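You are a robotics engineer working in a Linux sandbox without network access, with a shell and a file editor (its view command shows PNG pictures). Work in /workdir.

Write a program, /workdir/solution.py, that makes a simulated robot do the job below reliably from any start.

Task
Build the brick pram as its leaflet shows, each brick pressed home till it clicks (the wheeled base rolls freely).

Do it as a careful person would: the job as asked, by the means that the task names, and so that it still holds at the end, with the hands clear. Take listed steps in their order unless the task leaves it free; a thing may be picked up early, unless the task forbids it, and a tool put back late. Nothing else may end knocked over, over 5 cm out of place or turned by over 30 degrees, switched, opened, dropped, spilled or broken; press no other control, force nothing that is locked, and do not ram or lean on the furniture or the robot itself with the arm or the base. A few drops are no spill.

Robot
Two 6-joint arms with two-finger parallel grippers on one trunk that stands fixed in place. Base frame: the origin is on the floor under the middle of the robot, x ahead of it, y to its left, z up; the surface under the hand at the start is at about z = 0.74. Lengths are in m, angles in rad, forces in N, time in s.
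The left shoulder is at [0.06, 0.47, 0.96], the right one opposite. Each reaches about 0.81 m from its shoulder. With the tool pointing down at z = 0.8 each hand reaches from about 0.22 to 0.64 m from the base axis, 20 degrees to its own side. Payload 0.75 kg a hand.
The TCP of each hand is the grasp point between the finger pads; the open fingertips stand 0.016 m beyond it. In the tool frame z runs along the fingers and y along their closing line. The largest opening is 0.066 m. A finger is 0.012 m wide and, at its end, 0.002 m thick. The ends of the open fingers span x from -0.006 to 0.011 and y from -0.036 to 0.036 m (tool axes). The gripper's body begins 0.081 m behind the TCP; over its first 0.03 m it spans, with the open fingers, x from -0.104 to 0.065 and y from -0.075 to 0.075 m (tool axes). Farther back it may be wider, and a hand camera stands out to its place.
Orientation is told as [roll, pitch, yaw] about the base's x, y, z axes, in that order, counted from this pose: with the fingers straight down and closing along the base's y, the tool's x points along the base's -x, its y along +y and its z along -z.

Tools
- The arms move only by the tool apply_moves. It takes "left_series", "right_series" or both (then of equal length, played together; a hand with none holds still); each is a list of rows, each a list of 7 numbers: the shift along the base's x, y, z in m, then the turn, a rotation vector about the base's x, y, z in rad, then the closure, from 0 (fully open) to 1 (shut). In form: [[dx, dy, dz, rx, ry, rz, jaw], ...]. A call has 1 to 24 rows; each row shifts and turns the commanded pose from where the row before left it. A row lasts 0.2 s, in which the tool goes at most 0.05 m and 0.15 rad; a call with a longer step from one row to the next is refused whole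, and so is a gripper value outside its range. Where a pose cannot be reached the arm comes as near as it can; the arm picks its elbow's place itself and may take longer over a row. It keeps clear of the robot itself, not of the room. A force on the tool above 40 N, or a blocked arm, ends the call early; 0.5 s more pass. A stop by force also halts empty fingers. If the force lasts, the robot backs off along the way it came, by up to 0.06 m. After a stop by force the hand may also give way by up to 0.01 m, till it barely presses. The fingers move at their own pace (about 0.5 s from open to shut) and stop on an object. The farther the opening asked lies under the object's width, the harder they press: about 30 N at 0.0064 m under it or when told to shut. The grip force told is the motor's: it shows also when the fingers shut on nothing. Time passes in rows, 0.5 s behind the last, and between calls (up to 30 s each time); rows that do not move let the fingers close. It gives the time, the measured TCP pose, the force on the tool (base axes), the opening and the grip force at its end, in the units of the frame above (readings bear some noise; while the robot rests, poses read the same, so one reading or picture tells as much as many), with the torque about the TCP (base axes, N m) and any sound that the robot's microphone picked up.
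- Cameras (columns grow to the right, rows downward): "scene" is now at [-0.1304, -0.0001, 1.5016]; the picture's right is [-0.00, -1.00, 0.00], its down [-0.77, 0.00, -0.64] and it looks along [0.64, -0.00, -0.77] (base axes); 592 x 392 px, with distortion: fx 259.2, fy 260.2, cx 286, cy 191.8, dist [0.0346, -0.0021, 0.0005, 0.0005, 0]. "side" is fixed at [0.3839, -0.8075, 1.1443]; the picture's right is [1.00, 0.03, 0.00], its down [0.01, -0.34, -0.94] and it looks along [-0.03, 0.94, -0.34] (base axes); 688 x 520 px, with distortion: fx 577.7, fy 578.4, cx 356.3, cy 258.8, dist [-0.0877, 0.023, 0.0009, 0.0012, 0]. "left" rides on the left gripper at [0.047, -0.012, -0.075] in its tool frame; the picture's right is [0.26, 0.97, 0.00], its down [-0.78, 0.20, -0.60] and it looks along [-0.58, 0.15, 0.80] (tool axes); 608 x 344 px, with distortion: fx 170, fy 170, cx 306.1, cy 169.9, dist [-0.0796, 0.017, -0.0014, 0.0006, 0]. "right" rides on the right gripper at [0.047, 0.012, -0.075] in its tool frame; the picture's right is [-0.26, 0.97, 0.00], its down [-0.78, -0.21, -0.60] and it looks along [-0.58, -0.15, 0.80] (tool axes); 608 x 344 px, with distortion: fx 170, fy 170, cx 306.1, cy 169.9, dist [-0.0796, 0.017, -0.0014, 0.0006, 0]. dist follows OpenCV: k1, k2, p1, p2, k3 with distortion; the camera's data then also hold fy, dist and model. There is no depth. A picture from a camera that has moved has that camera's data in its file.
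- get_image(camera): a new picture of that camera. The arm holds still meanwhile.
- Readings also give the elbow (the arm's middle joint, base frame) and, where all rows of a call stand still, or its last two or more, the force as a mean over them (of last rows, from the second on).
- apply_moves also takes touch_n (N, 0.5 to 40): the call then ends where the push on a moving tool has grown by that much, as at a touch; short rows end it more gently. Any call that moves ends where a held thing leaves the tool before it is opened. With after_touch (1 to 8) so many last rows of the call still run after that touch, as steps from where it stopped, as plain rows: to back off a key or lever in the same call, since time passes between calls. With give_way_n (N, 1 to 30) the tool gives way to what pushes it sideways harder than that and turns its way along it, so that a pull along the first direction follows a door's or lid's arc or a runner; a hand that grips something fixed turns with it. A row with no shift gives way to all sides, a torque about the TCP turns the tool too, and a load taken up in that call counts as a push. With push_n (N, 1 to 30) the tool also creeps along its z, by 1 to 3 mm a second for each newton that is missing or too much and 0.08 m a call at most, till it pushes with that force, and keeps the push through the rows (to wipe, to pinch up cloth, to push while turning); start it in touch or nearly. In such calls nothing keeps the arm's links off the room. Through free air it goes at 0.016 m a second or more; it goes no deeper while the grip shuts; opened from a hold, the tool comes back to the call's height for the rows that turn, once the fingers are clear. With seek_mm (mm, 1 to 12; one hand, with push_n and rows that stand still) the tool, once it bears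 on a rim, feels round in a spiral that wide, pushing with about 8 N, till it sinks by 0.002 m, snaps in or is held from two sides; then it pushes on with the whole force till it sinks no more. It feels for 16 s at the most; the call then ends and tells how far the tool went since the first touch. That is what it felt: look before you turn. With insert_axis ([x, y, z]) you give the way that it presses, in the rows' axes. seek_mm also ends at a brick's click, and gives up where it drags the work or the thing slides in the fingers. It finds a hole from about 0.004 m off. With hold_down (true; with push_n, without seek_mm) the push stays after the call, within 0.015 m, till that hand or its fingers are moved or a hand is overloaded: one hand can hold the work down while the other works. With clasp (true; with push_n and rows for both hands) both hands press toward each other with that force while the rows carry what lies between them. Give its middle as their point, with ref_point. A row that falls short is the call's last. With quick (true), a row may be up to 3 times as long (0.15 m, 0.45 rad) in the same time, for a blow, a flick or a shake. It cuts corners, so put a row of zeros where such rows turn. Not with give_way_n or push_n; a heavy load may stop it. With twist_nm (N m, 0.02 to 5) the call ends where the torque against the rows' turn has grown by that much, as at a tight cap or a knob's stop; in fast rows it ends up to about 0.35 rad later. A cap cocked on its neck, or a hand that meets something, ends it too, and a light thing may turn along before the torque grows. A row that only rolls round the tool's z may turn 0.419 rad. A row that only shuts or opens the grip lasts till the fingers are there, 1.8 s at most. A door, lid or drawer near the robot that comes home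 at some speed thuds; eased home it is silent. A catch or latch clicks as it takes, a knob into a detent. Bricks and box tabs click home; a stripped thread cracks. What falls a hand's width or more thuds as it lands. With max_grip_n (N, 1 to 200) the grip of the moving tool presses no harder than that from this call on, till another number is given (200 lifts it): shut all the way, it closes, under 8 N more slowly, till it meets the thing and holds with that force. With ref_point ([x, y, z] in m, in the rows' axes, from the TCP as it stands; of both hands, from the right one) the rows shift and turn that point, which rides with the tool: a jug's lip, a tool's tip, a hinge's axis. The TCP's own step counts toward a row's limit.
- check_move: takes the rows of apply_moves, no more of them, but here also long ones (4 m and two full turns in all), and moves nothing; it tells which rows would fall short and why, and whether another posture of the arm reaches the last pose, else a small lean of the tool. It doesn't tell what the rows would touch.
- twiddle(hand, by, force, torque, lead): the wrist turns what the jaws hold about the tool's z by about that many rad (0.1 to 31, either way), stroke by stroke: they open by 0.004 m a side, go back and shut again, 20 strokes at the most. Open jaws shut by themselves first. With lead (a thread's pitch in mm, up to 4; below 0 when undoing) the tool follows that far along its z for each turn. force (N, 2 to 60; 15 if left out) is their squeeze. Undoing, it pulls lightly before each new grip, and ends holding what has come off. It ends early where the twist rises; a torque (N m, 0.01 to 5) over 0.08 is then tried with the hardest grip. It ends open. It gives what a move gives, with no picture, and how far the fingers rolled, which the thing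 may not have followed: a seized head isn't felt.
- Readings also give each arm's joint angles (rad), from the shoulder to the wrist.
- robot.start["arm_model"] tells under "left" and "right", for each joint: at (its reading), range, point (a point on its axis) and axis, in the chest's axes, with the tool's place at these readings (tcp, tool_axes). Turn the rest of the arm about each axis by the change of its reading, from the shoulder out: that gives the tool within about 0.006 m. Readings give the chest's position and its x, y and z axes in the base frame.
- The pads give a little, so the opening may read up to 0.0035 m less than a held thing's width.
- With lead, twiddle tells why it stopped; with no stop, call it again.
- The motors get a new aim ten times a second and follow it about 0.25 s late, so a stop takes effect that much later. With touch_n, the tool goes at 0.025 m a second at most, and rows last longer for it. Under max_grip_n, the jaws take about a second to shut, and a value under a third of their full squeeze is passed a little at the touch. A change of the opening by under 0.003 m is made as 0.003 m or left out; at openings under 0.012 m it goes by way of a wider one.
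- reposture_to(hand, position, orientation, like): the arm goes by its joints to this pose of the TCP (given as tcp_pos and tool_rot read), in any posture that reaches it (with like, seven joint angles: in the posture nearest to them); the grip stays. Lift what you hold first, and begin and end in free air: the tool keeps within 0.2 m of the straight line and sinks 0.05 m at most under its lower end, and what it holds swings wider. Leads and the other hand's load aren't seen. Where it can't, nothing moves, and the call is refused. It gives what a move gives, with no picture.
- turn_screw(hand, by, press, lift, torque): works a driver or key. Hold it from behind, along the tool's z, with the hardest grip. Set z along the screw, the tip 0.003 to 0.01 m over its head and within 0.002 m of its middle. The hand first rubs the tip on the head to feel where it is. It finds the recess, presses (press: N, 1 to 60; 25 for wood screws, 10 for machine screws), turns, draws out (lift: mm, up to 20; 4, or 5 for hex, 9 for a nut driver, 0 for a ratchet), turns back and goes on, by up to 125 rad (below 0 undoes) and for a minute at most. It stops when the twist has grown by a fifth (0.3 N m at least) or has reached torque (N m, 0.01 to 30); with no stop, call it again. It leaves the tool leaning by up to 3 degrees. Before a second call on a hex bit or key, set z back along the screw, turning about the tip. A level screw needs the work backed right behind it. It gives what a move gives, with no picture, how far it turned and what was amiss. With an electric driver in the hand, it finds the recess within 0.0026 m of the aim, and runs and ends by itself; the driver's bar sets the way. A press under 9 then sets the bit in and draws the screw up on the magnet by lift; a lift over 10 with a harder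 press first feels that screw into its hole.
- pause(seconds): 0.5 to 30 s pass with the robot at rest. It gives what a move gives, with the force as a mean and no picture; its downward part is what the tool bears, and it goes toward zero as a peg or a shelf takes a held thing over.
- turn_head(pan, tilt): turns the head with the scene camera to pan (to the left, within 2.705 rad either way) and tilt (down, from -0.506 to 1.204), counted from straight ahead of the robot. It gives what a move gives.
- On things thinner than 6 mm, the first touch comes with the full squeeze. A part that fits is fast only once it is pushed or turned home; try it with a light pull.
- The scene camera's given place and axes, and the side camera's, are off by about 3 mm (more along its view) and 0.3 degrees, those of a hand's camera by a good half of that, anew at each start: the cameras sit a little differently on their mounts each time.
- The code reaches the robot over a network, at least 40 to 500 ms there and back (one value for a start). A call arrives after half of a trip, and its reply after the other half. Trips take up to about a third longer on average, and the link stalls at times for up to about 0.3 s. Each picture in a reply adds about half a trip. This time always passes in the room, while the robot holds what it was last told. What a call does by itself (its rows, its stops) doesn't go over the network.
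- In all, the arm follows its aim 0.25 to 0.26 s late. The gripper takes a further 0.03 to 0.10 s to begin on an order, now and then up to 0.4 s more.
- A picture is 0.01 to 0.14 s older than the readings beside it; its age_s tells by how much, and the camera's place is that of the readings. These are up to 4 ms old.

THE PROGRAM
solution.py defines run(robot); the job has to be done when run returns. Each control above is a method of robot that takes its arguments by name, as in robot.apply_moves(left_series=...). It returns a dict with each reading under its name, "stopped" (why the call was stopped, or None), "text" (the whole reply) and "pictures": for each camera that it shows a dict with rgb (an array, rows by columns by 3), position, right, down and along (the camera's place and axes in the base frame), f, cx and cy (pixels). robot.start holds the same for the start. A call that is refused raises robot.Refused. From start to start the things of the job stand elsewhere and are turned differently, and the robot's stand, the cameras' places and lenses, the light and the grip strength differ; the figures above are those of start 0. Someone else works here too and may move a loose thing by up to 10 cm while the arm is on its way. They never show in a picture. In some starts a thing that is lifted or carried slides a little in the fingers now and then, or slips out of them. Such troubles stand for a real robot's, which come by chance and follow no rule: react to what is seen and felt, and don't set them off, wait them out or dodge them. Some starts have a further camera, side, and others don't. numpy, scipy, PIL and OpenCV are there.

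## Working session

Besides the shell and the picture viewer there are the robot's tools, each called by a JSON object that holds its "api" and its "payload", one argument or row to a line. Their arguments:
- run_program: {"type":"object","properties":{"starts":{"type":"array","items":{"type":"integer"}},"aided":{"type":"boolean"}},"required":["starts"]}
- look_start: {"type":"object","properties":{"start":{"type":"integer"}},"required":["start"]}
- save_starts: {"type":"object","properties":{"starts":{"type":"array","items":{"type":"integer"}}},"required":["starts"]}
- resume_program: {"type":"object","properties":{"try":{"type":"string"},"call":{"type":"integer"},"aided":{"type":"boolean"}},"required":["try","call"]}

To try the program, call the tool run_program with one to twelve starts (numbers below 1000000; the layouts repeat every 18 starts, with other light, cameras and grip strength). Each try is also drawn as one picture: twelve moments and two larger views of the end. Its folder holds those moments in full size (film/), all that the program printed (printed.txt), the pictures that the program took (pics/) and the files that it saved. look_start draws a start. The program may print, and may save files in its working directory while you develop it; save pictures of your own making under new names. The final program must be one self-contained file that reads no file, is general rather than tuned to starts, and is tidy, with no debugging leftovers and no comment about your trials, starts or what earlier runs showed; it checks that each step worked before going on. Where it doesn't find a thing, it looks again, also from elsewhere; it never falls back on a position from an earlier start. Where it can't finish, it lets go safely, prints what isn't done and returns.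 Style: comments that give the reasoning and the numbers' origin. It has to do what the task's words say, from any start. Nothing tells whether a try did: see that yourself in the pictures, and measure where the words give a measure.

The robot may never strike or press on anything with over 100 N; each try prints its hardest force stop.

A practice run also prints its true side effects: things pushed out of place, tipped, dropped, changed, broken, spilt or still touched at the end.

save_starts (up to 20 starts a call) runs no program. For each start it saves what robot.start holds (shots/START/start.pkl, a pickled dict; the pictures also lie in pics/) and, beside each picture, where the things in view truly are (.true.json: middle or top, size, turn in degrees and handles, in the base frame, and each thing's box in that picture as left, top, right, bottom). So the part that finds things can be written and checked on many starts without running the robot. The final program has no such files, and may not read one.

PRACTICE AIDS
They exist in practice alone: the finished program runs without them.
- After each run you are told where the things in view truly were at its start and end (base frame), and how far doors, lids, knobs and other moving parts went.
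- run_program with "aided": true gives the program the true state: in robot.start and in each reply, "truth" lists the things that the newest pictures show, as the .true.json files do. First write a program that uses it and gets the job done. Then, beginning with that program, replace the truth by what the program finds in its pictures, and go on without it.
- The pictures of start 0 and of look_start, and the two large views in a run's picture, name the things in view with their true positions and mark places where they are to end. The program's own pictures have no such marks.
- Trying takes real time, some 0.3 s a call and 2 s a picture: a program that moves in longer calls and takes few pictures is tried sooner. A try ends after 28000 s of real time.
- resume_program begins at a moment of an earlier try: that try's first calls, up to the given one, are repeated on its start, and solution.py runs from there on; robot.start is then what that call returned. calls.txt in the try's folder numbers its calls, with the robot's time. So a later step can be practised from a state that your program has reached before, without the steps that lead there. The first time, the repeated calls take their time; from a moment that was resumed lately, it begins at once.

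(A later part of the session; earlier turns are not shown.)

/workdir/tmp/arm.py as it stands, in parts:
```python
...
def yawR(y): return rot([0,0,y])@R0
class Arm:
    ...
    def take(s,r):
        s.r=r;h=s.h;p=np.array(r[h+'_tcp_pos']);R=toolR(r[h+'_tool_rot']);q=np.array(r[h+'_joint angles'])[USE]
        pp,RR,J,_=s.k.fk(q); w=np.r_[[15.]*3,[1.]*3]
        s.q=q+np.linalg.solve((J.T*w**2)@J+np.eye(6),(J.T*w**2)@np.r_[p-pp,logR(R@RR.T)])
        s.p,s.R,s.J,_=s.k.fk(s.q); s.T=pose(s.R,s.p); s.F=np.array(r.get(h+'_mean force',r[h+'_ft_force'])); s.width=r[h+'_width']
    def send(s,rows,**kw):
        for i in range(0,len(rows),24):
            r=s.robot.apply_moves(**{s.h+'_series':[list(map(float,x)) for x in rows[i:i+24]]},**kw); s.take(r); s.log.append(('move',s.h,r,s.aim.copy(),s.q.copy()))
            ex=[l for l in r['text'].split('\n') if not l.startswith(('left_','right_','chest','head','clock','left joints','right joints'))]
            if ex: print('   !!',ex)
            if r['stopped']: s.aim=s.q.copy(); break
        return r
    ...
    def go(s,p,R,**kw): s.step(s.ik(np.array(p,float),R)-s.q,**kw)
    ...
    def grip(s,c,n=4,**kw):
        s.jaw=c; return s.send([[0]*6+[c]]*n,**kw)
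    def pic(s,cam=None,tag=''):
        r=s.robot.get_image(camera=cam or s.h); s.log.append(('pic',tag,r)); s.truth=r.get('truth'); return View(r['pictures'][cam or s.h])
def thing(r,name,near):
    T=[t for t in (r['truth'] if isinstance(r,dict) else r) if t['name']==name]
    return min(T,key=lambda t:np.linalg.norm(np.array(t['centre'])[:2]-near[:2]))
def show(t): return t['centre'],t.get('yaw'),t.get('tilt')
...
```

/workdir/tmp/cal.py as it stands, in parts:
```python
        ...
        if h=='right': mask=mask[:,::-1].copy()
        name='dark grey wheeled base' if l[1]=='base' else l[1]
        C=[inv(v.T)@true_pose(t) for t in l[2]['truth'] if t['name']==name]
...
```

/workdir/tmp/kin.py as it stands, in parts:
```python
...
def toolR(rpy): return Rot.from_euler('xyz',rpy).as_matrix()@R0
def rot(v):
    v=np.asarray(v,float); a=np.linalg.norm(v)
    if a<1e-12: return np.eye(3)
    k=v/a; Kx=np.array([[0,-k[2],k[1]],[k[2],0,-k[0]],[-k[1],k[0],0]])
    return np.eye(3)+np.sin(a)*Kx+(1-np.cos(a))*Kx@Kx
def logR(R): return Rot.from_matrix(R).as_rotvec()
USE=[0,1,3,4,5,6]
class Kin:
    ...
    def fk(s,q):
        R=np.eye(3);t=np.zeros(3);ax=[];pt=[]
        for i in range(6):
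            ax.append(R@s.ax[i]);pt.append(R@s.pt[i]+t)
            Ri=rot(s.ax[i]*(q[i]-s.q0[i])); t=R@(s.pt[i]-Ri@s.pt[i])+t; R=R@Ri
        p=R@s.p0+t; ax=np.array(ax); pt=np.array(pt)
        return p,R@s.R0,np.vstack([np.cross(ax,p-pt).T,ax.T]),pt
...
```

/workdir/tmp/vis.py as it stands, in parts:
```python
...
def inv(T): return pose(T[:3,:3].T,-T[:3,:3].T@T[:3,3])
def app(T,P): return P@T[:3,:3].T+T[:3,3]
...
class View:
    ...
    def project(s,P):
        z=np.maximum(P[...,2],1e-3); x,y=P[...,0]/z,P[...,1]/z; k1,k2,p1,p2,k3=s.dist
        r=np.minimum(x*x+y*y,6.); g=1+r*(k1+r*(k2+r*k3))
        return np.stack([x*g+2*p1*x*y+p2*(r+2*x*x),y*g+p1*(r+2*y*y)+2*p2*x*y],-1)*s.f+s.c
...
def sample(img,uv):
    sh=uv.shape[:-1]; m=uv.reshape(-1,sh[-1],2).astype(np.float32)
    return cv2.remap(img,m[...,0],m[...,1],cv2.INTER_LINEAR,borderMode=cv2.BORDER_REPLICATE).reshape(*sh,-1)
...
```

```bash
cd /workdir; cat > tmp/an.py <<'E'
import sys,pickle; sys.path.insert(0,'/workdir/tmp')
from kin import *
np.set_printoptions(precision=1,suppress=True,linewidth=200)
def fuse(k,r,h):
    p=np.array(r[h+'_tcp_pos']);R=toolR(r[h+'_tool_rot']);q=np.array(r[h+'_joint angles'])[USE]
    pp,RR,J,_=k.fk(q); w=np.r_[[15.]*3,[1.]*3]
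    return q+np.linalg.solve((J.T*w**2)@J+np.eye(6),(J.T*w**2)@np.r_[p-pp,logR(R@RR.T)])
st,log,q0=pickle.load(open('runs/007_start1/log.pkl','rb'))
k={h:Kin(st,h) for h in q0}
for tag,dq,r in log[8:52]:
    print('%5.1f'%(dq[0]*1e3),*[' '.join('%5.1f'%x for x in (fuse(k[h],r,h)-q0[h]-dq)*1e3)+' |' for h in q0])
E
python3 tmp/an.py
```

```text
  9.6  -1.0   3.4   2.4  -1.0  -4.1  -5.3 |  -3.6  10.1   5.9  -1.2  -0.4  -5.1 |
 10.8  -1.8   2.9   3.1  -2.2  -5.3   1.2 |  -2.5   9.9   4.8  -2.0  -0.2  -4.3 |
 12.0  -0.8   2.0   3.6  -3.4  -6.4   0.0 |  -2.0   8.9   5.0  -3.4  -4.8  -5.1 |
 13.2  -0.8   1.6   4.2  -5.1  -7.5   0.5 |  -3.1   8.1   4.0  -1.4  -6.3  -5.8 |
 14.4  -0.2   1.1   4.3  -6.4  -8.6  -0.8 |  -3.3   7.2  10.6  -1.3  -9.1  -6.8 |
 15.6  -1.1   4.5   3.2  -3.9  -3.5  -1.7 |  -3.8   5.9   9.4  -1.9  -8.4  -8.7 |
 16.8  -0.4   4.8   2.2  -4.7  -4.2  -2.7 |  -3.6   5.1   8.2  -0.2  -9.1  -2.7 |
 18.0  -0.1   3.2   2.9  -6.1  -5.6  -1.1 |  -2.5   8.4   6.1  -1.2  -0.4  -1.9 |
 19.2   0.8   2.7   6.3  -5.1  -6.3   4.2 |  -2.2   7.4   4.9  -2.5  -1.7  -1.4 |
 20.4  -0.5   4.1   6.0  -3.1  -6.9   1.2 |  -3.1   6.8   4.0  -2.0  -2.7  -2.7 |
 21.6  -1.5   3.2   5.0  -4.2  -8.3   0.0 |  -3.6   6.0   3.6  -2.6  -3.6  -3.6 |
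 22.8  -0.4   4.8   3.5  -5.5  -7.3  -0.1 |  -2.4   9.3   4.6  -3.1   0.6  -3.0 |
 24.0  -1.0   4.3   3.8  -6.9  -8.5  -1.0 |  -2.3   8.4   2.0  -5.3   0.5  -2.9 |
 25.2   0.2   4.4   3.9  -8.4  -8.8  -1.5 |  -3.0   9.9   1.0  -4.3  -0.3  -4.3 |
 26.4  -1.3   4.0   4.2   0.9  -5.9  -2.8 |  -4.0   8.3   1.0  -3.5  -0.8  -5.7 |
 27.6  -2.1   4.8   2.1  -0.7  -5.0  -3.8 |  -3.7   7.5   1.7  -4.3  -2.2  -6.2 |
 28.8  -2.9   4.3   1.7  -1.6  -4.3  -4.9 |  -5.0   6.8   1.4  -3.9  -3.7  -7.7 |
 30.0  -3.6   3.3   4.0  -2.9  -5.5  -6.0 |  -2.1   8.9   0.1  -4.7  -0.2  -5.2 |
 28.8  -2.3   4.7   6.0  -1.6  -4.2  -4.7 |  -0.8  12.2   1.3  -3.1   4.0  -4.1 |
 27.6  -1.0   6.6   6.4  -0.0  -0.9  -3.7 |   0.4  13.7   2.0  -1.9   5.2  -2.9 |
 26.4   0.4   8.1   7.5   0.6  -0.4  -2.2 |   1.6  15.3   2.0  -0.7   6.5  -1.7 |
 25.2   1.7   8.8   9.1   1.9  -0.1  -0.9 |   2.0  16.9  -3.5   0.6  10.3   0.3 |
 24.0   1.8  10.6   9.2   3.0   1.9  -0.2 |   3.1  17.8   2.7  -0.3  -2.6   0.8 |
 22.8   3.1  11.3  10.6  -0.5  -0.6   1.6 |   1.1  19.5   3.5   0.9   2.9   0.3 |
 21.6   3.9  12.6  11.6   0.5   0.6   2.7 |   2.3  21.3   3.9  -0.1  -0.1   1.0 |
 20.4   0.4  14.8  11.0   1.3  -1.3   0.7 |   2.8  22.2   6.0   1.0   0.4   2.4 |
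 19.2   0.8  15.8  11.8   3.2  -0.8   0.3 |   3.3  22.6   7.3   0.8   1.6   3.9 |
 18.0   0.5  17.7  11.8   4.2   0.8   0.9 |   2.9  24.2   5.9   1.8   4.3   4.4 |
 16.8   2.0  18.4   9.7   0.3   0.4   2.5 |   2.3  25.5   7.2   2.3  -4.1   3.4 |
 15.6   0.9  19.2   9.4   1.3  -0.2   3.6 |   2.5  26.4   7.1   2.8   3.8   4.2 |
 14.4   1.0  21.4   8.6   2.6   2.9   3.3 |   0.9  27.6   7.5   3.9   4.7   2.0 |
 13.2   0.9  22.2   9.9   2.1  -3.4  -0.7 |   1.9  28.7   7.4   0.6   0.0   2.9 |
 12.0   2.1  23.5  10.6   3.2  -2.0  -0.5 |   3.1  29.6   8.3   0.8   1.1   4.3 |
 10.8   2.6  23.6   9.8   4.6  -0.0  -0.1 |   3.1  30.7   7.1   0.6   3.5   5.2 |
  9.6   2.4  25.3  10.0   5.2  -0.3   0.6 |   3.3  31.6   8.8  -0.8   2.1   4.3 |
  8.4   2.1  26.4   8.4   6.6   1.2   2.0 |   2.3  32.7   8.1   0.5  -0.8   4.5 |
  7.2   1.8  27.2   8.7   6.1   3.0   3.9 |   1.1  33.6   8.7   2.5  -0.0   2.3 |
  6.0   0.8  28.4   8.3   7.1   3.9   1.0 |   2.4  34.5   9.4  -1.0   1.6   3.3 |
  4.8   1.7  29.4   8.8   3.2   0.3  -0.7 |   3.3  35.4  10.1   0.1  -2.9   4.5 |
  3.6   1.0  29.3  10.1   4.6   2.2  -0.5 |   3.2  36.4  11.1   1.5  -1.6   4.0 |
  2.4   1.9  31.2   6.7   5.0   2.9   0.3 |   2.7  37.3   7.4   1.8   1.9   4.1 |
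  1.2   1.5  31.5   6.2   5.6   3.9   2.9 |   2.3  37.9   7.6   3.3  -4.3   4.0 |
  0.0   3.1  32.9   6.6   2.1   2.7   3.3 |   1.5  38.9   8.5   4.9  -0.0   4.2 |
  8.0  -1.3  24.9  -0.2  -1.0  -3.1  -2.5 |  -4.1  29.4   7.4   0.6  -7.6  -2.3 |
```

```bash
cd /workdir; cat > tmp/an.py <<'E'
import sys,pickle; sys.path.insert(0,'/workdir/tmp')
from kin import *
np.set_printoptions(precision=1,suppress=True,linewidth=250)
def fuse(k,r,h):
    p=np.array(r[h+'_tcp_pos']);R=toolR(r[h+'_tool_rot']);q=np.array(r[h+'_joint angles'])[USE]
    pp,RR,J,_=k.fk(q); w=np.r_[[15.]*3,[1.]*3]
    return q+np.linalg.solve((J.T*w**2)@J+np.eye(6),(J.T*w**2)@np.r_[p-pp,logR(R@RR.T)])
st,log=pickle.load(open('runs/006_start0/log.pkl','rb'))
k=Kin(st,'left')
for j in (0,2,3,4,5):
    L=[l for l in log if l[0]=='j%d'%j]
    E=np.array([(fuse(k,r,'left')-q)*1e3 for _,q,r in L])
    print('joint',j)
    for i in range(6): print('  *' if i==j else '   ',' '.join('%5.1f'%x for x in E[:,i]))
E
python3 tmp/an.py
```

```text
joint 0
  *  -2.7  -1.9  -4.9  -2.9   0.6  -3.1   1.4   4.3   4.7   4.9   3.0   1.1   1.1   4.8   6.4   2.1   2.0   2.3   3.0   5.2   1.2  -3.1  -3.7  -4.0  -4.5  -4.5  -3.1  -2.5
      6.6   7.0   7.1   7.7   7.9   8.5   8.8   8.9   9.1  11.6  12.2  12.5  12.9  13.5  13.3  13.3  13.5  13.2  13.7  13.5  13.3  13.7  13.4  13.8  14.1  13.6  14.5  14.0
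     13.5  12.6  12.4  10.8  10.7   9.7   9.5   9.2   7.8   2.4   2.0   2.2   2.8   3.3   4.0   3.9   4.9   5.9   9.9  10.3  10.6  10.0  11.1  12.6  13.1  14.0  13.4  13.7
     -0.5  -0.1   3.3   3.1  -2.0   1.0   0.8   1.2   1.3   1.0   1.0   4.2   4.2  -0.8  -0.5   2.5   2.9   2.1   2.1  -2.2   1.1   1.8   1.2   1.8   1.8   1.6   1.1   1.4
     -0.7  -0.8  -1.0   0.1   0.3  -0.5  -0.7  -0.8  -0.5   4.5   4.1   1.7   1.5   1.1   1.3   1.2   0.6   0.3  -6.2  -5.1  -5.3  -4.5  -5.3  -7.1  -7.3  -7.8  -7.9  -7.5
     -1.4   3.9   2.4   2.4   4.0   3.7   3.9   2.4  -1.5  -1.8  -2.3  -2.2  -3.7   1.9   2.7   2.5  -2.1  -5.3  -2.9   1.8   2.3   2.1   1.8   2.1   1.8   1.4   1.6   2.4
joint 2
     -0.4  -0.1  -0.5  -0.4  -0.6  -0.5  -0.8  -0.5  -0.8  -0.3  -0.8  -0.4  -0.5  -0.7  -0.6  -0.6  -0.6  -0.3  -0.0  -0.5  -0.7  -0.6  -0.6  -0.2  -0.3  -0.2  -0.1   0.1
      9.3   9.0  10.3  10.5  10.7  10.7  10.9  11.3  11.6  11.8  11.7  11.8  11.7  12.3  12.4  12.1  12.1  12.6  12.6  13.1  12.8  13.2  13.1  14.0  13.6  13.8  13.4  14.0
  *  -0.2  -2.6  -4.6  -5.7  -6.1  -2.1   6.2  12.8   9.1  12.3   9.7  12.2  10.1   7.5  15.0  14.8  14.7  16.3  10.4  17.6   9.8   4.8   3.1   5.4   4.0   3.8   1.8   0.2
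      1.1   1.0   1.5   0.9   1.0   1.0   4.1   3.8   4.0   2.7   2.7   1.3   1.7   2.0   3.1   2.7   1.7  -0.4   1.8   1.0   1.5   1.5   0.8   1.1   0.7  -0.2   0.0   1.8
     -0.6   0.8   1.3   1.5   1.2   1.5   2.1   1.9   3.9  -4.4   2.9  -2.8   0.9   4.4   2.5   2.4   1.1   1.4   3.6  -2.4  -4.0  -1.7  -1.9  -3.1  -2.3  -2.5  -2.4  -2.3
     -2.5  -2.9  -3.2  -3.1  -2.8  -2.4  -3.1  -2.9  -2.9  -3.3  -3.5  -1.6  -1.6  -1.8  -1.9  -1.8  -1.7  -2.2  -1.5  -1.6  -1.8  -1.7  -1.6  -2.4  -2.3  -2.2  -2.1  -1.3
joint 3
      0.0   0.1   0.1   0.4   0.5   0.5   0.0   0.2  -0.3  -0.3   0.4  -0.1  -0.3  -0.3  -0.5  -0.8   0.1  -0.2  -0.2  -0.3  -0.5  -0.2   0.0  -0.6  -0.2   0.2  -0.1   0.1
     14.7  15.2  15.0  15.0  14.6  14.8  15.3  15.1  16.0  16.1  15.7  15.9  16.3  16.1  16.2  16.1  16.8  17.1  16.7  16.6  16.6  17.6  17.6  17.1  17.2  17.5  17.2  17.6
      2.5   2.1   2.1   4.7   5.6   5.7   5.0   5.0   3.3   2.6   3.2   3.9   3.2   4.0   3.6   3.7   2.7   2.1   2.9   3.3   3.0   3.1   3.0  10.2   9.1   9.6   9.8   9.0
  *  -1.2  -4.6  -3.3  -1.7  -4.8  -7.9   5.1   5.7   5.4   4.9   4.3  -0.1   2.0   3.8  -0.7   7.8   2.6   3.8   4.6   0.5  -3.3  -3.2  -7.3  -0.0   0.5   1.1   0.3  -0.9
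     -1.0  -0.7   5.0  -2.2  -2.0  -1.6  -0.9  -0.5   1.9   2.6   4.5   2.9   3.3   5.5   5.3   4.7   4.4   4.6   4.2   3.4   4.1  -0.6  -0.2  -7.1  -3.9  -4.3  -4.0  -4.3
     -2.2  -1.9   1.2   0.8   0.6   0.8  -0.2   0.1   0.6  -0.1   0.6   0.8   0.7   1.2   0.1  -0.1   0.6  -0.9  -2.7   0.8   0.0   0.3   0.8  -0.1   0.1  -1.1  -2.9  -3.4
joint 4
     -0.4  -0.4  -0.2  -0.1  -0.7  -0.8  -1.0  -0.6  -0.4  -0.6  -0.6  -1.0  -0.9  -0.6  -0.6  -0.2   0.1  -0.3  -0.4  -1.4  -1.4  -1.6  -1.5  -1.4  -1.3  -1.3  -0.9  -0.8
     17.6  17.8  17.9  17.6  18.3  17.9  18.3  18.3  18.4  17.8  18.7  19.2  19.2  18.7  18.7  18.4  17.9  18.8  19.1  19.0  19.1  19.1  18.3  18.4  18.2  17.9  18.3  18.6
      3.5   2.7   3.0   3.3   3.0   3.0   2.7   3.3   3.4   4.1   3.8   3.4   3.4   3.8   3.6   5.0   5.8   4.7   4.9   5.2   5.4   9.1  17.6  17.7  13.8  13.4  12.1  11.0
      1.6   1.6   1.2   1.4   1.9   1.4   1.5   0.8   0.2  -0.8   1.0   0.8   0.1  -0.7   1.7   0.4   2.2   1.1  -0.2   3.0   2.6   2.4   2.6   1.6   1.2   1.0   1.1   1.6
  *   3.2  -4.5  -7.7  -4.6  -5.5  -7.9   3.3  -0.4   6.6   1.4   3.7   1.7   9.4   5.2   7.5   1.9   8.2   6.8   2.6   8.2  -0.6  -1.6 -12.3 -15.9  -2.3  -6.9 -13.2  -6.5
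     -3.2  -3.2  -3.0  -3.1  -2.6  -2.6  -2.8  -3.3  -3.1  -2.9  -3.2  -3.3  -3.1  -2.8  -3.2  -2.7  -2.9  -3.0  -2.9  -4.9  -4.9  -4.9  -4.9  -3.6  -3.5  -3.4  -3.3  -2.8
joint 5
     -0.7  -0.6  -0.5  -0.3  -0.4  -0.1   0.0  -0.0   0.1   0.4   0.5   0.3   0.5   0.7   0.6   0.8   1.2   1.4   1.2   1.2   1.1   0.8   0.8   0.7   0.7   0.6   0.8   0.8
     18.9  19.0  19.0  18.8  18.7  18.9  19.0  19.0  18.4  18.2  18.9  18.7  18.6  18.1  18.6  18.7  18.7  18.7  18.2  18.6  18.8  18.5  18.6  18.9  19.0  18.7  18.7  18.7
     10.2  10.0  10.1  10.1   9.9   9.2   8.7   8.7   9.4   9.4   7.5   7.4   7.3   7.0   6.1   6.0   6.0   6.0   7.2   6.2   5.8   6.0   5.6   4.5   4.1   4.2   4.0   4.0
      1.8   1.9   1.6   1.3   2.1   1.3   1.4   1.4   1.3   0.4   0.1   0.2  -0.5  -0.6  -0.6  -1.0  -2.0  -2.5  -2.4  -2.3  -2.3   1.3   1.4   1.5   1.6   1.6   1.1   1.2
     -5.8  -5.9  -6.1  -5.7  -5.7  -4.7  -4.3  -4.3  -3.8  -3.7  -1.8  -2.0  -2.4  -2.2  -1.9  -1.7  -1.7  -1.7  -2.2  -1.6  -1.8   2.8   2.7   3.3   3.3   3.2   2.9   2.9
  *  -2.8  -3.8  -2.7  -2.0  -1.2  -2.9   5.1   7.6   1.7   5.0   8.1   7.0   8.2   2.3   6.8  11.4   7.8   2.9   6.4   8.8   0.8  -4.0  -7.0  -5.0  -4.1  -6.1  -3.9  -5.0
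```

```bash
cd /workdir; ls runs/014_start0/pics | grep side; python3 - <<'E'
import cv2,glob,numpy as np
a=cv2.imread(sorted(glob.glob('runs/014_start0/pics/*side.png'))[-1]); b=cv2.imread('shots/3/pics/000_side.png') if glob.glob('shots/3/pics/000_side.png') else a
f=lambda im,x0,y0,w,h:(255*(cv2.resize(im[y0:y0+h,x0:x0+w],None,fx=2.6,fy=2.6,interpolation=cv2.INTER_CUBIC)/255.)**0.55).astype(np.uint8)
c=cv2.imread('shots/0/pics/000_side.png')
cv2.imwrite('tmp/a.png',np.hstack([f(a,220,0,320,360),f(c,200,0,320,360)]))
import json
for s in range(18):
    T=json.load(open(f'shots/{s}/pics/000_scene.true.json'))
    T=T if isinstance(T,list) else T['things']
    b=[t for t in T if 'base' in t['name']]
    print(s,[(t['centre'][:2],t['yaw']) for t in b])
E
```

```text
125_side.json
125_side.png
0 [([0.416, 0.023], 2.0)]
1 [([0.458, -0.028], 1.0)]
2 [([0.51, 0.02], 0.0)]
3 [([0.46, -0.03], 0.0)]
4 [([0.46, -0.03], 0.0)]
5 [([0.502, -0.047], 0.0)]
6 [([0.507, 0.066], -1.0)]
7 [([0.41, -0.08], 0.0)]
8 [([0.41, -0.08], 0.0)]
9 [([0.56, 0.02], 0.0)]
10 [([0.51, -0.03], 0.0)]
11 [([0.56, -0.03], 0.0)]
12 [([0.51, 0.02], 0.0)]
13 [([0.46, -0.13], 0.0)]
14 [([0.51, -0.027], 0.0)]
15 [([0.453, 0.053], 0.0)]
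16 [([0.46, 0.07], 0.0)]
17 [([0.424, 0.069], 1.0)]
```

View /workdir/tmp/a.png

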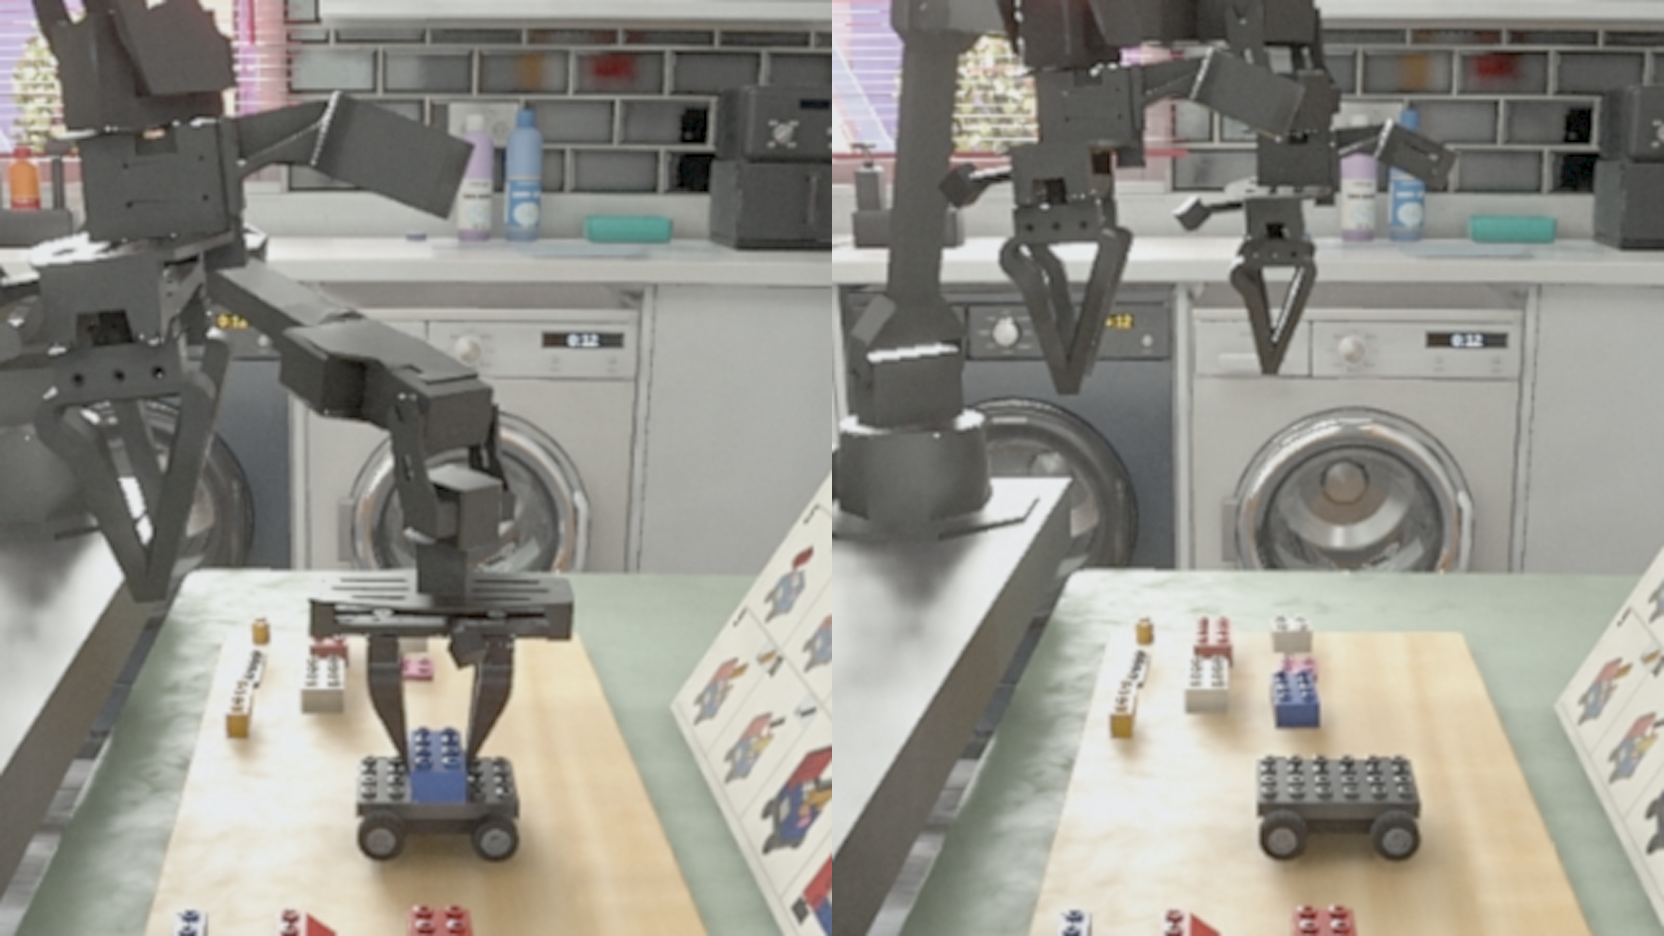

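```bash
cd /workdir; tail -4 runs/014_start0/calls.txt; cat > solution.py <<'E'
import sys; sys.path.insert(0,'/workdir/tmp')
from arm import *
def run(robot):
    log=[]; a=Arm(robot,'left',log); a.jaw=1.; a.verbose=False
    def rep(tag):
        t=a.r['truth']; print(tag,a.p*1e3,a.F,a.width,show(thing(t,'blue two-by-four brick',a.p)),show(thing(t,'dark grey wheeled base',a.p)))
    for i in range(8):
        r=a.send([[0,0,-0.0007,0,0,0,1]]*3+[[0]*6+[1]]*2); rep('p')
        if r['stopped'] or 'click' in r['text']: print(r.keys(),r['text']); break
    a.pic(); a.pic('side')
    a.send([[0,0,0.01,0,0,0,1]]*5); rep('up')
    a.send([[-0.005,0.01,0.0,0,0,0,1]]*10); rep('side')
    a.pic('side')
    a.send([[0,0,-0.003,0,0,0,1]]*20,touch_n=6); rep('down')
    a.grip(0.2); a.send([[0,0,0.02,0,0,0,0.2]]*5); rep('up')
E
```

```text
100 119.8 s get_image
101 122.0 s apply_moves
102 122.5 s get_image
103 123.1 s get_image
```

{"api": "resume_program", "payload": {
  "try": "runs/014_start0",
  "call": 101,
  "aided": true
}}

```text
start 0: the program ran to its end; ended at 140 s after 11 calls; force stops 0; side effects: none; picture: runs/016_start0/film.png
truly, at the start (base frame, m): dark grey wheeled base middle [0.416, 0.023, 0.767], turned 2.0 degrees; blue two-by-four brick middle [0.403, -0.299, 0.761], turned 98.0 degrees; white two-by-four brick middle [0.327, 0.243, 0.761], turned 92.0 degrees; blue two-by-four brick middle [0.391, 0.215, 0.761], turned 94.0 degrees; white two-by-two brick middle [0.389, 0.363, 0.761], turned 95.0 degrees; pink two-by-two building plate middle [0.394, 0.296, 0.754], turned 87.0 degrees; blue one-by-four brick middle [0.423, -0.217, 0.761], turned 138.0 degrees; blue one-by-four brick middle [0.279, -0.152, 0.761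], turned 92.0 degrees; red two-by-four brick middle [0.406, -0.145, 0.761], turned 93.0 degrees; red two-by-four brick middle [0.326, 0.342, 0.761], turned 93.0 degrees; red two-by-four sloped brick middle [0.338, -0.15, 0.761], turned 3.0 degrees; yellow round brick middle [0.269, 0.369, 0.761], turned -90.0 degrees; yellow round brick middle [0.276, -0.222, 0.761], turned 115.0 degrees; yellow one-by-four brick middle [0.27, 0.192, 0.761], turned 92.0 degrees; black one-by-four building plate middle [0.269, 0.293, 0.754], turned -90.0 degrees; toy wheel middle [0.381, 0.063, 0.763], turned to 0.0 degrees (shut 0.0, open 360.0)
truly, at the end (base frame, m): dark grey wheeled base middle [0.352, 0.136, 0.767], turned -1.0 degrees; blue two-by-four brick middle [0.403, -0.299, 0.761], turned 98.0 degrees; white two-by-four brick middle [0.327, 0.243, 0.761], turned 92.0 degrees; blue two-by-four brick middle [0.352, 0.136, 0.793], turned 89.0 degrees; white two-by-two brick middle [0.389, 0.363, 0.761], turned 95.0 degrees; pink two-by-two building plate middle [0.394, 0.296, 0.754], turned 87.0 degrees; blue one-by-four brick middle [0.423, -0.217, 0.761], turned 138.0 degrees; blue one-by-four brick middle [0.279, -0.152, 0.761], turned 92.0 degrees; red two-by-four brick middle [0.406, -0.144, 0.761], turned 93.0 degrees; red two-by-four brick middle [0.326, 0.342, 0.761], turned 93.0 degrees; red two-by-four sloped brick middle [0.338, -0.15, 0.761], turned 3.0 degrees; yellow round brick middle [0.269, 0.369, 0.761], turned -90.0 degrees; yellow round brick middle [0.276, -0.221, 0.761], turned 115.0 degrees; yellow one-by-four brick middle [0.27, 0.192, 0.761], turned 92.0 degrees; black one-by-four building plate middle [0.269, 0.293, 0.754], turned -90.0 degrees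; toy wheel middle [0.32, 0.177, 0.763], turned to -48.9 degrees (shut 0.0, open 360.0)
truly, parts that move: toy wheel turns from 0 (shut) to 360 (open) degrees: 0 at the start, -184 to 0.4 on the way, -48.9 at the end
p [405.2  20.3 805.1] [-2.2  1.  26.3] 0.0304 ([0.406, 0.022, 0.793], 91.0, 0) ([0.406, 0.022, 0.767], 1.0, 0)
p [405.4  20.4 805.1] [-1.8  0.9 27.8] 0.0304 ([0.406, 0.022, 0.793], 91.0, 0) ([0.406, 0.022, 0.767], 1.0, 0)
   !! ['heard: click']
p [406.2  20.5 804.9] [ 0.6 -0.2 30. ] 0.0304 ([0.407, 0.022, 0.793], 91.0, 0) ([0.407, 0.022, 0.767], 1.0, 0)
dict_keys(['stopped', 'text', 'clock', 'left_tcp_pos', 'left_tool_rot', 'left_ft_force', 'left_mean force', 'left_moment', 'left_width', 'left_gripper_force', 'left_joint angles', 'left_elbow', 'right_tcp_pos', 'right_tool_rot', 'right_ft_force', 'right_mean force', 'right_moment', 'right_width', 'right_gripper_force', 'right_joint angles', 'right_elbow', "left joints allow a turn about the tool's z of", 'chest position', 'chest axes', 'head pan, tilt', 'heard', 'truth', 'pictures']) clock: 127.8
left_tcp_pos: [0.4062, 0.0205, 0.8049]
left_tool_rot: [0.024, -0.009, 1.581]
left_ft_force: [0.7, -0.6, 30.0]
left_mean force: [0.57, -0.24, 30.01]
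left_moment: [-0.06, 0.12, 0.06]
left_width: 0.0304
left_gripper_force: 29.5
left_joint angles: [0.909, 0.97, 0.0, 0.855, 0.016, 1.337, 2.487]
left_elbow: [0.2329, 0.2479, 1.08]
right_tcp_pos: [0.2993, -0.3012, 1.0178]
right_tool_rot: [0.043, -0.04, -0.002]
right_ft_force: [-0.2, 0.2, 0.1]
right_mean force: [0.15, 0.26, 0.0]
right_moment: [0.0, 0.01, -0.01]
right_width: 0.0659
right_gripper_force: 0.0
right_joint angles: [0.604, -0.244, 0.0, 1.977, 0.014, 1.351, 0.602]
right_elbow: [0.0479, -0.478, 1.265]
left joints allow a turn about the tool's z of: [5.411, -0.524]
chest position: [-0.0003, 0.0003, 0.96]
chest axes: [[1.0, 0.0, 0.0004], [0.0, 1.0, 0.0], [-0.0004, 0.0, 1.0]]
head pan, tilt: [-0.002, 0.88]
heard: click
up [396.1  35.  807.3] [-5.9  6.   1. ] 0.0304 ([0.397, 0.037, 0.795], 90.0, 3) ([0.397, 0.038, 0.77], 0.0, 2)
side [343.1 132.2 805.2] [ 3.2 -6.7  1.7] 0.0304 ([0.344, 0.135, 0.794], 89.0, 2) ([0.344, 0.135, 0.768], -1.0, 2)
   !! ["stopped in row 4 (left hand): the force on the tool changed by as much as was asked; the commanded pose now lies on the row's line, as far along as the tool got"]
down [347.4 133.  805. ] [ 0.5 -1.5  3.7] 0.0304 ([0.349, 0.136, 0.793], 89.0, 2) ([0.348, 0.136, 0.768], -1.0, 1)
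up [345.2 135.4 892.3] [-0.1 -0.7 -2.6] 0.0526 ([0.352, 0.136, 0.793], 89.0, 1) ([0.352, 0.136, 0.767], -1.0, 0)
```

```bash
cd /workdir
cat > solution.py <<'E'
import sys; sys.path.insert(0,'/workdir/tmp')
from arm import *
def run(robot):
    log=[]; A=[Arm(robot,h,[]) for h in('left','right')]; q0=[]
    for a,p,R in zip(A,([0.44,0.08,0.84],[0.46,-0.08,0.84]),(rot([0,-.35,0])@yawR(np.pi),rot([0,-.35,0])@yawR(-np.pi))):
        Rm=yawR(np.pi/2*(1 if a.h=='left' else -1)); a.go([0.35,p[1]*2,0.93],Rm); a.go(np.array(p)+[0,0,0.04],R); a.go(p,R); q0.append(a.aim.copy()); print(a.q)
    rng=np.random.default_rng(1); cur=np.zeros(6)
    def play(tag,path):
        kw={}
        for a,q in zip(A,q0):
            rows=[]; p0,Ra=a.k.fk(a.aim)[:2]
            for d in path:
                p,R=a.k.fk(q+d)[:2]; rows.append(list(p-p0)+list(logR(R@Ra.T))+[0]); p0,Ra=p,R
            a.aim=q+path[-1]; kw[a.h+'_series']=rows
        r=robot.apply_moves(**kw)
        for a in A: a.take(r)
        log.append((tag,path[-1],[a.q-a.aim for a in A],[(a.p-a.k.fk(a.aim)[0]) for a in A]))
    M=np.array([1,0,1,1,1,1.])
    for tag in ('step','slow','dith','dithslow','dithsmall'):
        for i in range(16):
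            new=(rng.uniform(0.004,0.008,6)*(-1)**i)*M*np.array([.6,1,1.4,1,1,1])
            if tag=='step': path=[new]
            if tag=='slow': path=[cur+(new-cur)*t for t in np.linspace(0,1,13)[1:]]
            if tag=='dith': path=[new+M*(-1)**k*0.009*(1-k/9)*np.array([.6,1,1.4,1,1,1]) for k in range(10)]
            if tag=='dithslow': path=[new+M*(-1)**(k//2)*0.008*(1-(k//2)/10)*np.array([.6,1,1.4,1,1,1]) for k in range(21)]
            if tag=='dithsmall': path=[new+M*(-1)**k*0.005*(1-k/19)*np.array([.6,1,1.4,1,1,1]) for k in range(20)]
            play(tag,path); cur=new
    pickle.dump(log,open('log.pkl','wb'))
E
cat > tmp/an.py <<'E'
import sys,pickle,glob; sys.path.insert(0,'/workdir/tmp')
from kin import *
np.set_printoptions(precision=2,suppress=True,linewidth=200)
from itertools import groupby
for run in sorted(glob.glob('runs/017*')):
  log=pickle.load(open(run+'/log.pkl','rb'))
  for tag,g in groupby(log,key=lambda l:l[0]):
    g=list(g)[2:]
    for h in range(2):
        E=np.array([np.r_[l[2][h],l[3][h]] for l in g])*1e3
        print('%-9s'%tag,h,'half',' '.join('%5.1f'%x for x in (E[1::2].mean(0)-E[::2].mean(0))[:6]/2),' sd',' '.join('%4.2f'%x for x in np.sqrt((E[::2].var(0,ddof=1)+E[1::2].var(0,ddof=1))/2)))
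E
```

```text
(no output)
```

{"api": "run_program", "payload": {
  "starts": [0,3]
}}

```text
start 0: the program ran to its end; ended at 285 s after 86 calls; force stops 0; side effects: none; picture: runs/017_start0/film.png
truly, at the start (base frame, m): dark grey wheeled base middle [0.416, 0.023, 0.767], turned 2.0 degrees; blue two-by-four brick middle [0.403, -0.299, 0.761], turned 98.0 degrees; white two-by-four brick middle [0.327, 0.243, 0.761], turned 92.0 degrees; blue two-by-four brick middle [0.391, 0.215, 0.761], turned 94.0 degrees; white two-by-two brick middle [0.389, 0.363, 0.761], turned 95.0 degrees; pink two-by-two building plate middle [0.394, 0.296, 0.754], turned 87.0 degrees; blue one-by-four brick middle [0.423, -0.217, 0.761], turned 138.0 degrees; blue one-by-four brick middle [0.279, -0.152, 0.761], turned 92.0 degrees; red two-by-four brick middle [0.406, -0.145, 0.761], turned 93.0 degrees; red two-by-four brick middle [0.326, 0.342, 0.761], turned 93.0 degrees; red two-by-four sloped brick middle [0.338, -0.15, 0.761], turned 3.0 degrees; yellow round brick middle [0.269, 0.369, 0.761], turned -90.0 degrees; yellow round brick middle [0.276, -0.222, 0.761], turned 115.0 degrees; yellow one-by-four brick middle [0.27, 0.192, 0.761], turned 92.0 degrees; black one-by-four building plate middle [0.269, 0.293, 0.754], turned -90.0 degrees; toy wheel middle [0.381, 0.063, 0.763], turned to 0.0 degrees (shut 0.0, open 360.0)
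truly, at the end (base frame, m): dark grey wheeled base middle [0.416, 0.023, 0.767], turned 2.0 degrees; blue two-by-four brick middle [0.403, -0.299, 0.761], turned 98.0 degrees; white two-by-four brick middle [0.327, 0.243, 0.761], turned 92.0 degrees; blue two-by-four brick middle [0.391, 0.215, 0.761], turned 94.0 degrees; white two-by-two brick middle [0.389, 0.363, 0.761], turned 95.0 degrees; pink two-by-two building plate middle [0.394, 0.296, 0.754], turned 87.0 degrees; blue one-by-four brick middle [0.423, -0.217, 0.761], turned 138.0 degrees; blue one-by-four brick middle [0.279, -0.152, 0.761], turned 92.0 degrees; red two-by-four brick middle [0.406, -0.145, 0.761], turned 93.0 degrees; red two-by-four brick middle [0.326, 0.342, 0.761], turned 93.0 degrees; red two-by-four sloped brick middle [0.338, -0.15, 0.761], turned 3.0 degrees; yellow round brick middle [0.269, 0.369, 0.761], turned -90.0 degrees; yellow round brick middle [0.276, -0.222, 0.761], turned 115.0 degrees; yellow one-by-four brick middle [0.27, 0.192, 0.761], turned 92.0 degrees; black one-by-four building plate middle [0.269, 0.293, 0.754], turned -90.0 degrees; toy wheel middle [0.381, 0.063, 0.763], turned to 0.0 degrees (shut 0.0, open 360.0)
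truly, parts that move: toy wheel turns from 0 (shut) to 360 (open) degrees: 0 at the start, 0 to 0 on the way, 0 at the end
   !! ['left hand out of reach, approached as far as the arm can: row 6 (row 6: joint 6 at its end (1 is at the shoulder); short by 0.01 m and 0.122 rad)']
[ 0.8  0.4  1.6 -0.1  1.   3.1]
   !! ['right hand out of reach, approached as far as the arm can: row 6 (row 6: joint 6 at its end (1 is at the shoulder); short by 0.011 m and 0.122 rad)']
[ 0.8  0.4  1.6 -0.1  1.   3.1]

start 3: the program ran to its end; ended at 255 s after 86 calls; force stops 0; side effects: none; picture: runs/017_start3/film.png
truly, at the start (base frame, m): dark grey wheeled base middle [0.46, -0.03, 0.767], turned 0.0 degrees; blue two-by-four brick middle [0.395, -0.309, 0.761], turned -29.0 degrees; white two-by-four brick middle [0.377, 0.192, 0.761], turned 91.0 degrees; blue two-by-four brick middle [0.441, 0.162, 0.761], turned 93.0 degrees; white two-by-two brick middle [0.443, 0.31, 0.761], turned 94.0 degrees; pink two-by-two building plate middle [0.446, 0.243, 0.754], turned 86.0 degrees; blue one-by-four brick middle [0.32, -0.298, 0.761], turned 87.0 degrees; blue one-by-four brick middle [0.319, -0.202, 0.761], turned 91.0 degrees; red two-by-four brick middle [0.446, -0.198, 0.761], turned 91.0 degrees; red two-by-four brick middle [0.38, 0.291, 0.761], turned 91.0 degrees; red two-by-four sloped brick middle [0.378, -0.201, 0.761], turned 2.0 degrees; yellow round brick middle [0.323, 0.32, 0.761], turned -91.0 degrees; yellow round brick middle [0.484, -0.267, 0.761], turned 50.0 degrees; yellow one-by-four brick middle [0.319, 0.142, 0.761], turned 90.0 degrees; black one-by-four building plate middle [0.321, 0.244, 0.754], turned -92.0 degrees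; toy wheel middle [0.427, 0.01, 0.763], turned to 0.0 degrees (shut 0.0, open 360.0)
truly, at the end (base frame, m): dark grey wheeled base middle [0.46, -0.03, 0.767], turned 0.0 degrees; blue two-by-four brick middle [0.395, -0.309, 0.761], turned -29.0 degrees; white two-by-four brick middle [0.377, 0.192, 0.761], turned 91.0 degrees; blue two-by-four brick middle [0.441, 0.162, 0.761], turned 93.0 degrees; white two-by-two brick middle [0.443, 0.31, 0.761], turned 94.0 degrees; pink two-by-two building plate middle [0.446, 0.243, 0.754], turned 86.0 degrees; blue one-by-four brick middle [0.32, -0.298, 0.761], turned 87.0 degrees; blue one-by-four brick middle [0.319, -0.202, 0.761], turned 91.0 degrees; red two-by-four brick middle [0.446, -0.198, 0.761], turned 91.0 degrees; red two-by-four brick middle [0.38, 0.291, 0.761], turned 91.0 degrees; red two-by-four sloped brick middle [0.378, -0.201, 0.761], turned 2.0 degrees; yellow round brick middle [0.323, 0.32, 0.761], turned -91.0 degrees; yellow round brick middle [0.484, -0.267, 0.761], turned 50.0 degrees; yellow one-by-four brick middle [0.319, 0.142, 0.761], turned 90.0 degrees; black one-by-four building plate middle [0.321, 0.244, 0.754], turned -92.0 degrees; toy wheel middle [0.427, -0.07, 0.763], turned to 0.0 degrees (shut 0.0, open 360.0)
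truly, parts that move: toy wheel turns from 0 (shut) to 360 (open) degrees: 0 at the start, 0 to 0 on the way, 0 at the end
   !! ['left hand out of reach, approached as far as the arm can: row 6 (row 6: joint 6 at its end (1 is at the shoulder); short by 0.011 m and 0.122 rad)']
[ 0.8  0.4  1.6 -0.1  1.   3.1]
   !! ['right hand out of reach, approached as far as the arm can: row 6 (row 6: joint 6 at its end (1 is at the shoulder); short by 0.012 m and 0.14 rad)']
[ 0.8  0.4  1.6 -0.1  1.   3. ]
```

```bash
cd /workdir; python3 tmp/an.py
```

```text
step      0 half   3.4  -0.0   4.0  -0.2   5.8   5.9  sd 1.49 0.73 2.77 3.18 2.27 2.25 0.62 0.77 1.04
step      1 half   3.6   0.2   5.8   0.3   5.8   6.2  sd 1.19 3.83 4.64 3.30 2.83 2.04 1.10 0.78 1.35
slow      0 half   3.4  -0.0   2.3  -0.0   4.4   4.8  sd 0.94 0.62 2.40 2.14 3.14 4.00 0.71 0.43 0.82
slow      1 half   3.5   0.0   4.0  -0.5   5.4   5.5  sd 0.98 0.37 3.04 1.68 2.82 2.63 0.51 0.53 0.93
dith      0 half   3.1  -0.1   0.2  -1.7   2.8   4.5  sd 0.91 0.92 4.02 1.93 1.99 2.13 0.72 0.88 0.77
dith      1 half   2.7   0.1   0.2  -2.7   3.7   4.8  sd 0.66 0.42 2.98 1.76 2.92 2.87 0.49 0.58 0.88
dithslow  0 half   2.4  -0.3  -0.1  -1.0   2.9   3.7  sd 1.12 0.90 4.17 5.26 2.62 4.46 1.72 0.77 1.23
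dithslow  1 half   2.5  -0.0  -0.6  -1.7   2.7   3.8  sd 2.31 0.25 5.02 4.70 3.39 4.89 1.77 1.10 1.56
dithsmall 0 half   1.1   0.0  -2.5   1.0   5.1  -1.1  sd 1.14 0.38 1.60 1.30 2.11 2.21 0.37 0.50 0.42
dithsmall 1 half   1.8  -0.0  -0.9  -0.7   5.2   1.2  sd 0.87 0.47 1.87 1.77 1.84 2.58 0.51 0.37 0.60
step      0 half   3.6   0.3   5.5   1.0   5.3   6.4  sd 0.84 0.73 2.62 2.45 1.40 1.16 0.71 0.66 0.93
step      1 half   3.6   0.3   7.0   0.8   5.7   6.4  sd 1.00 2.25 3.83 1.71 1.32 1.30 0.99 0.79 0.88
slow      0 half   3.4   0.2   3.8  -0.5   4.9   4.7  sd 0.70 0.63 2.20 2.17 2.55 2.49 0.52 0.55 0.55
slow      1 half   3.5   0.2   6.0   0.8   3.8   6.3  sd 0.85 0.52 3.84 2.77 2.95 1.27 0.77 0.84 1.18
dith      0 half   2.6  -0.1   0.0  -0.3   2.1   4.3  sd 0.92 0.96 3.94 2.65 2.20 1.27 0.73 0.81 0.85
dith      1 half   2.8   0.2   0.9  -1.1   3.1   5.3  sd 0.64 0.30 2.44 1.55 2.58 1.44 0.41 0.63 0.71
dithslow  0 half   2.7   0.0  -0.6  -2.0   2.2   5.8  sd 1.44 1.10 5.41 3.99 2.58 1.74 1.92 0.83 1.45
dithslow  1 half   2.2   0.1   0.2  -1.8   2.2   6.0  sd 1.78 0.34 4.22 2.58 2.27 1.49 1.21 0.92 1.26
dithsmall 0 half   0.2   0.1   0.5   1.3   1.8  -0.9  sd 0.67 0.35 2.86 2.00 3.11 1.93 0.68 0.43 0.70
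dithsmall 1 half   1.7   0.1   0.8   1.7   2.9   5.5  sd 0.91 0.24 3.57 1.45 2.47 1.33 1.21 0.70 1.09
```

```bash
cd /workdir; cat > tmp/rect.py <<'E'
import sys,pickle,glob,json; sys.path.insert(0,'/workdir/tmp')
from vis import *
ims=[]
for s in range(18):
    st=pickle.load(open(f'shots/{s}/start.pkl','rb')); v=View(st['pictures']['scene'])
    X,Y=np.meshgrid(np.arange(0.72,0.18,-0.002),np.arange(0.62,-0.62,-0.002),indexing='ij')
    uv=v.project(app(inv(v.T),np.stack([X,Y,X*0+0.755],-1)))
    im=sample(v.img,uv)[...,::-1].astype(np.uint8).copy(); cv2.putText(im,str(s),(5,20),0,0.7,(0,255,255),2); ims.append(im)
cv2.imwrite('tmp/a.png',np.vstack([np.hstack(ims[i:i+3]) for i in range(0,18,3)]))
E
python3 tmp/rect.py
```

```text
(no output)
```

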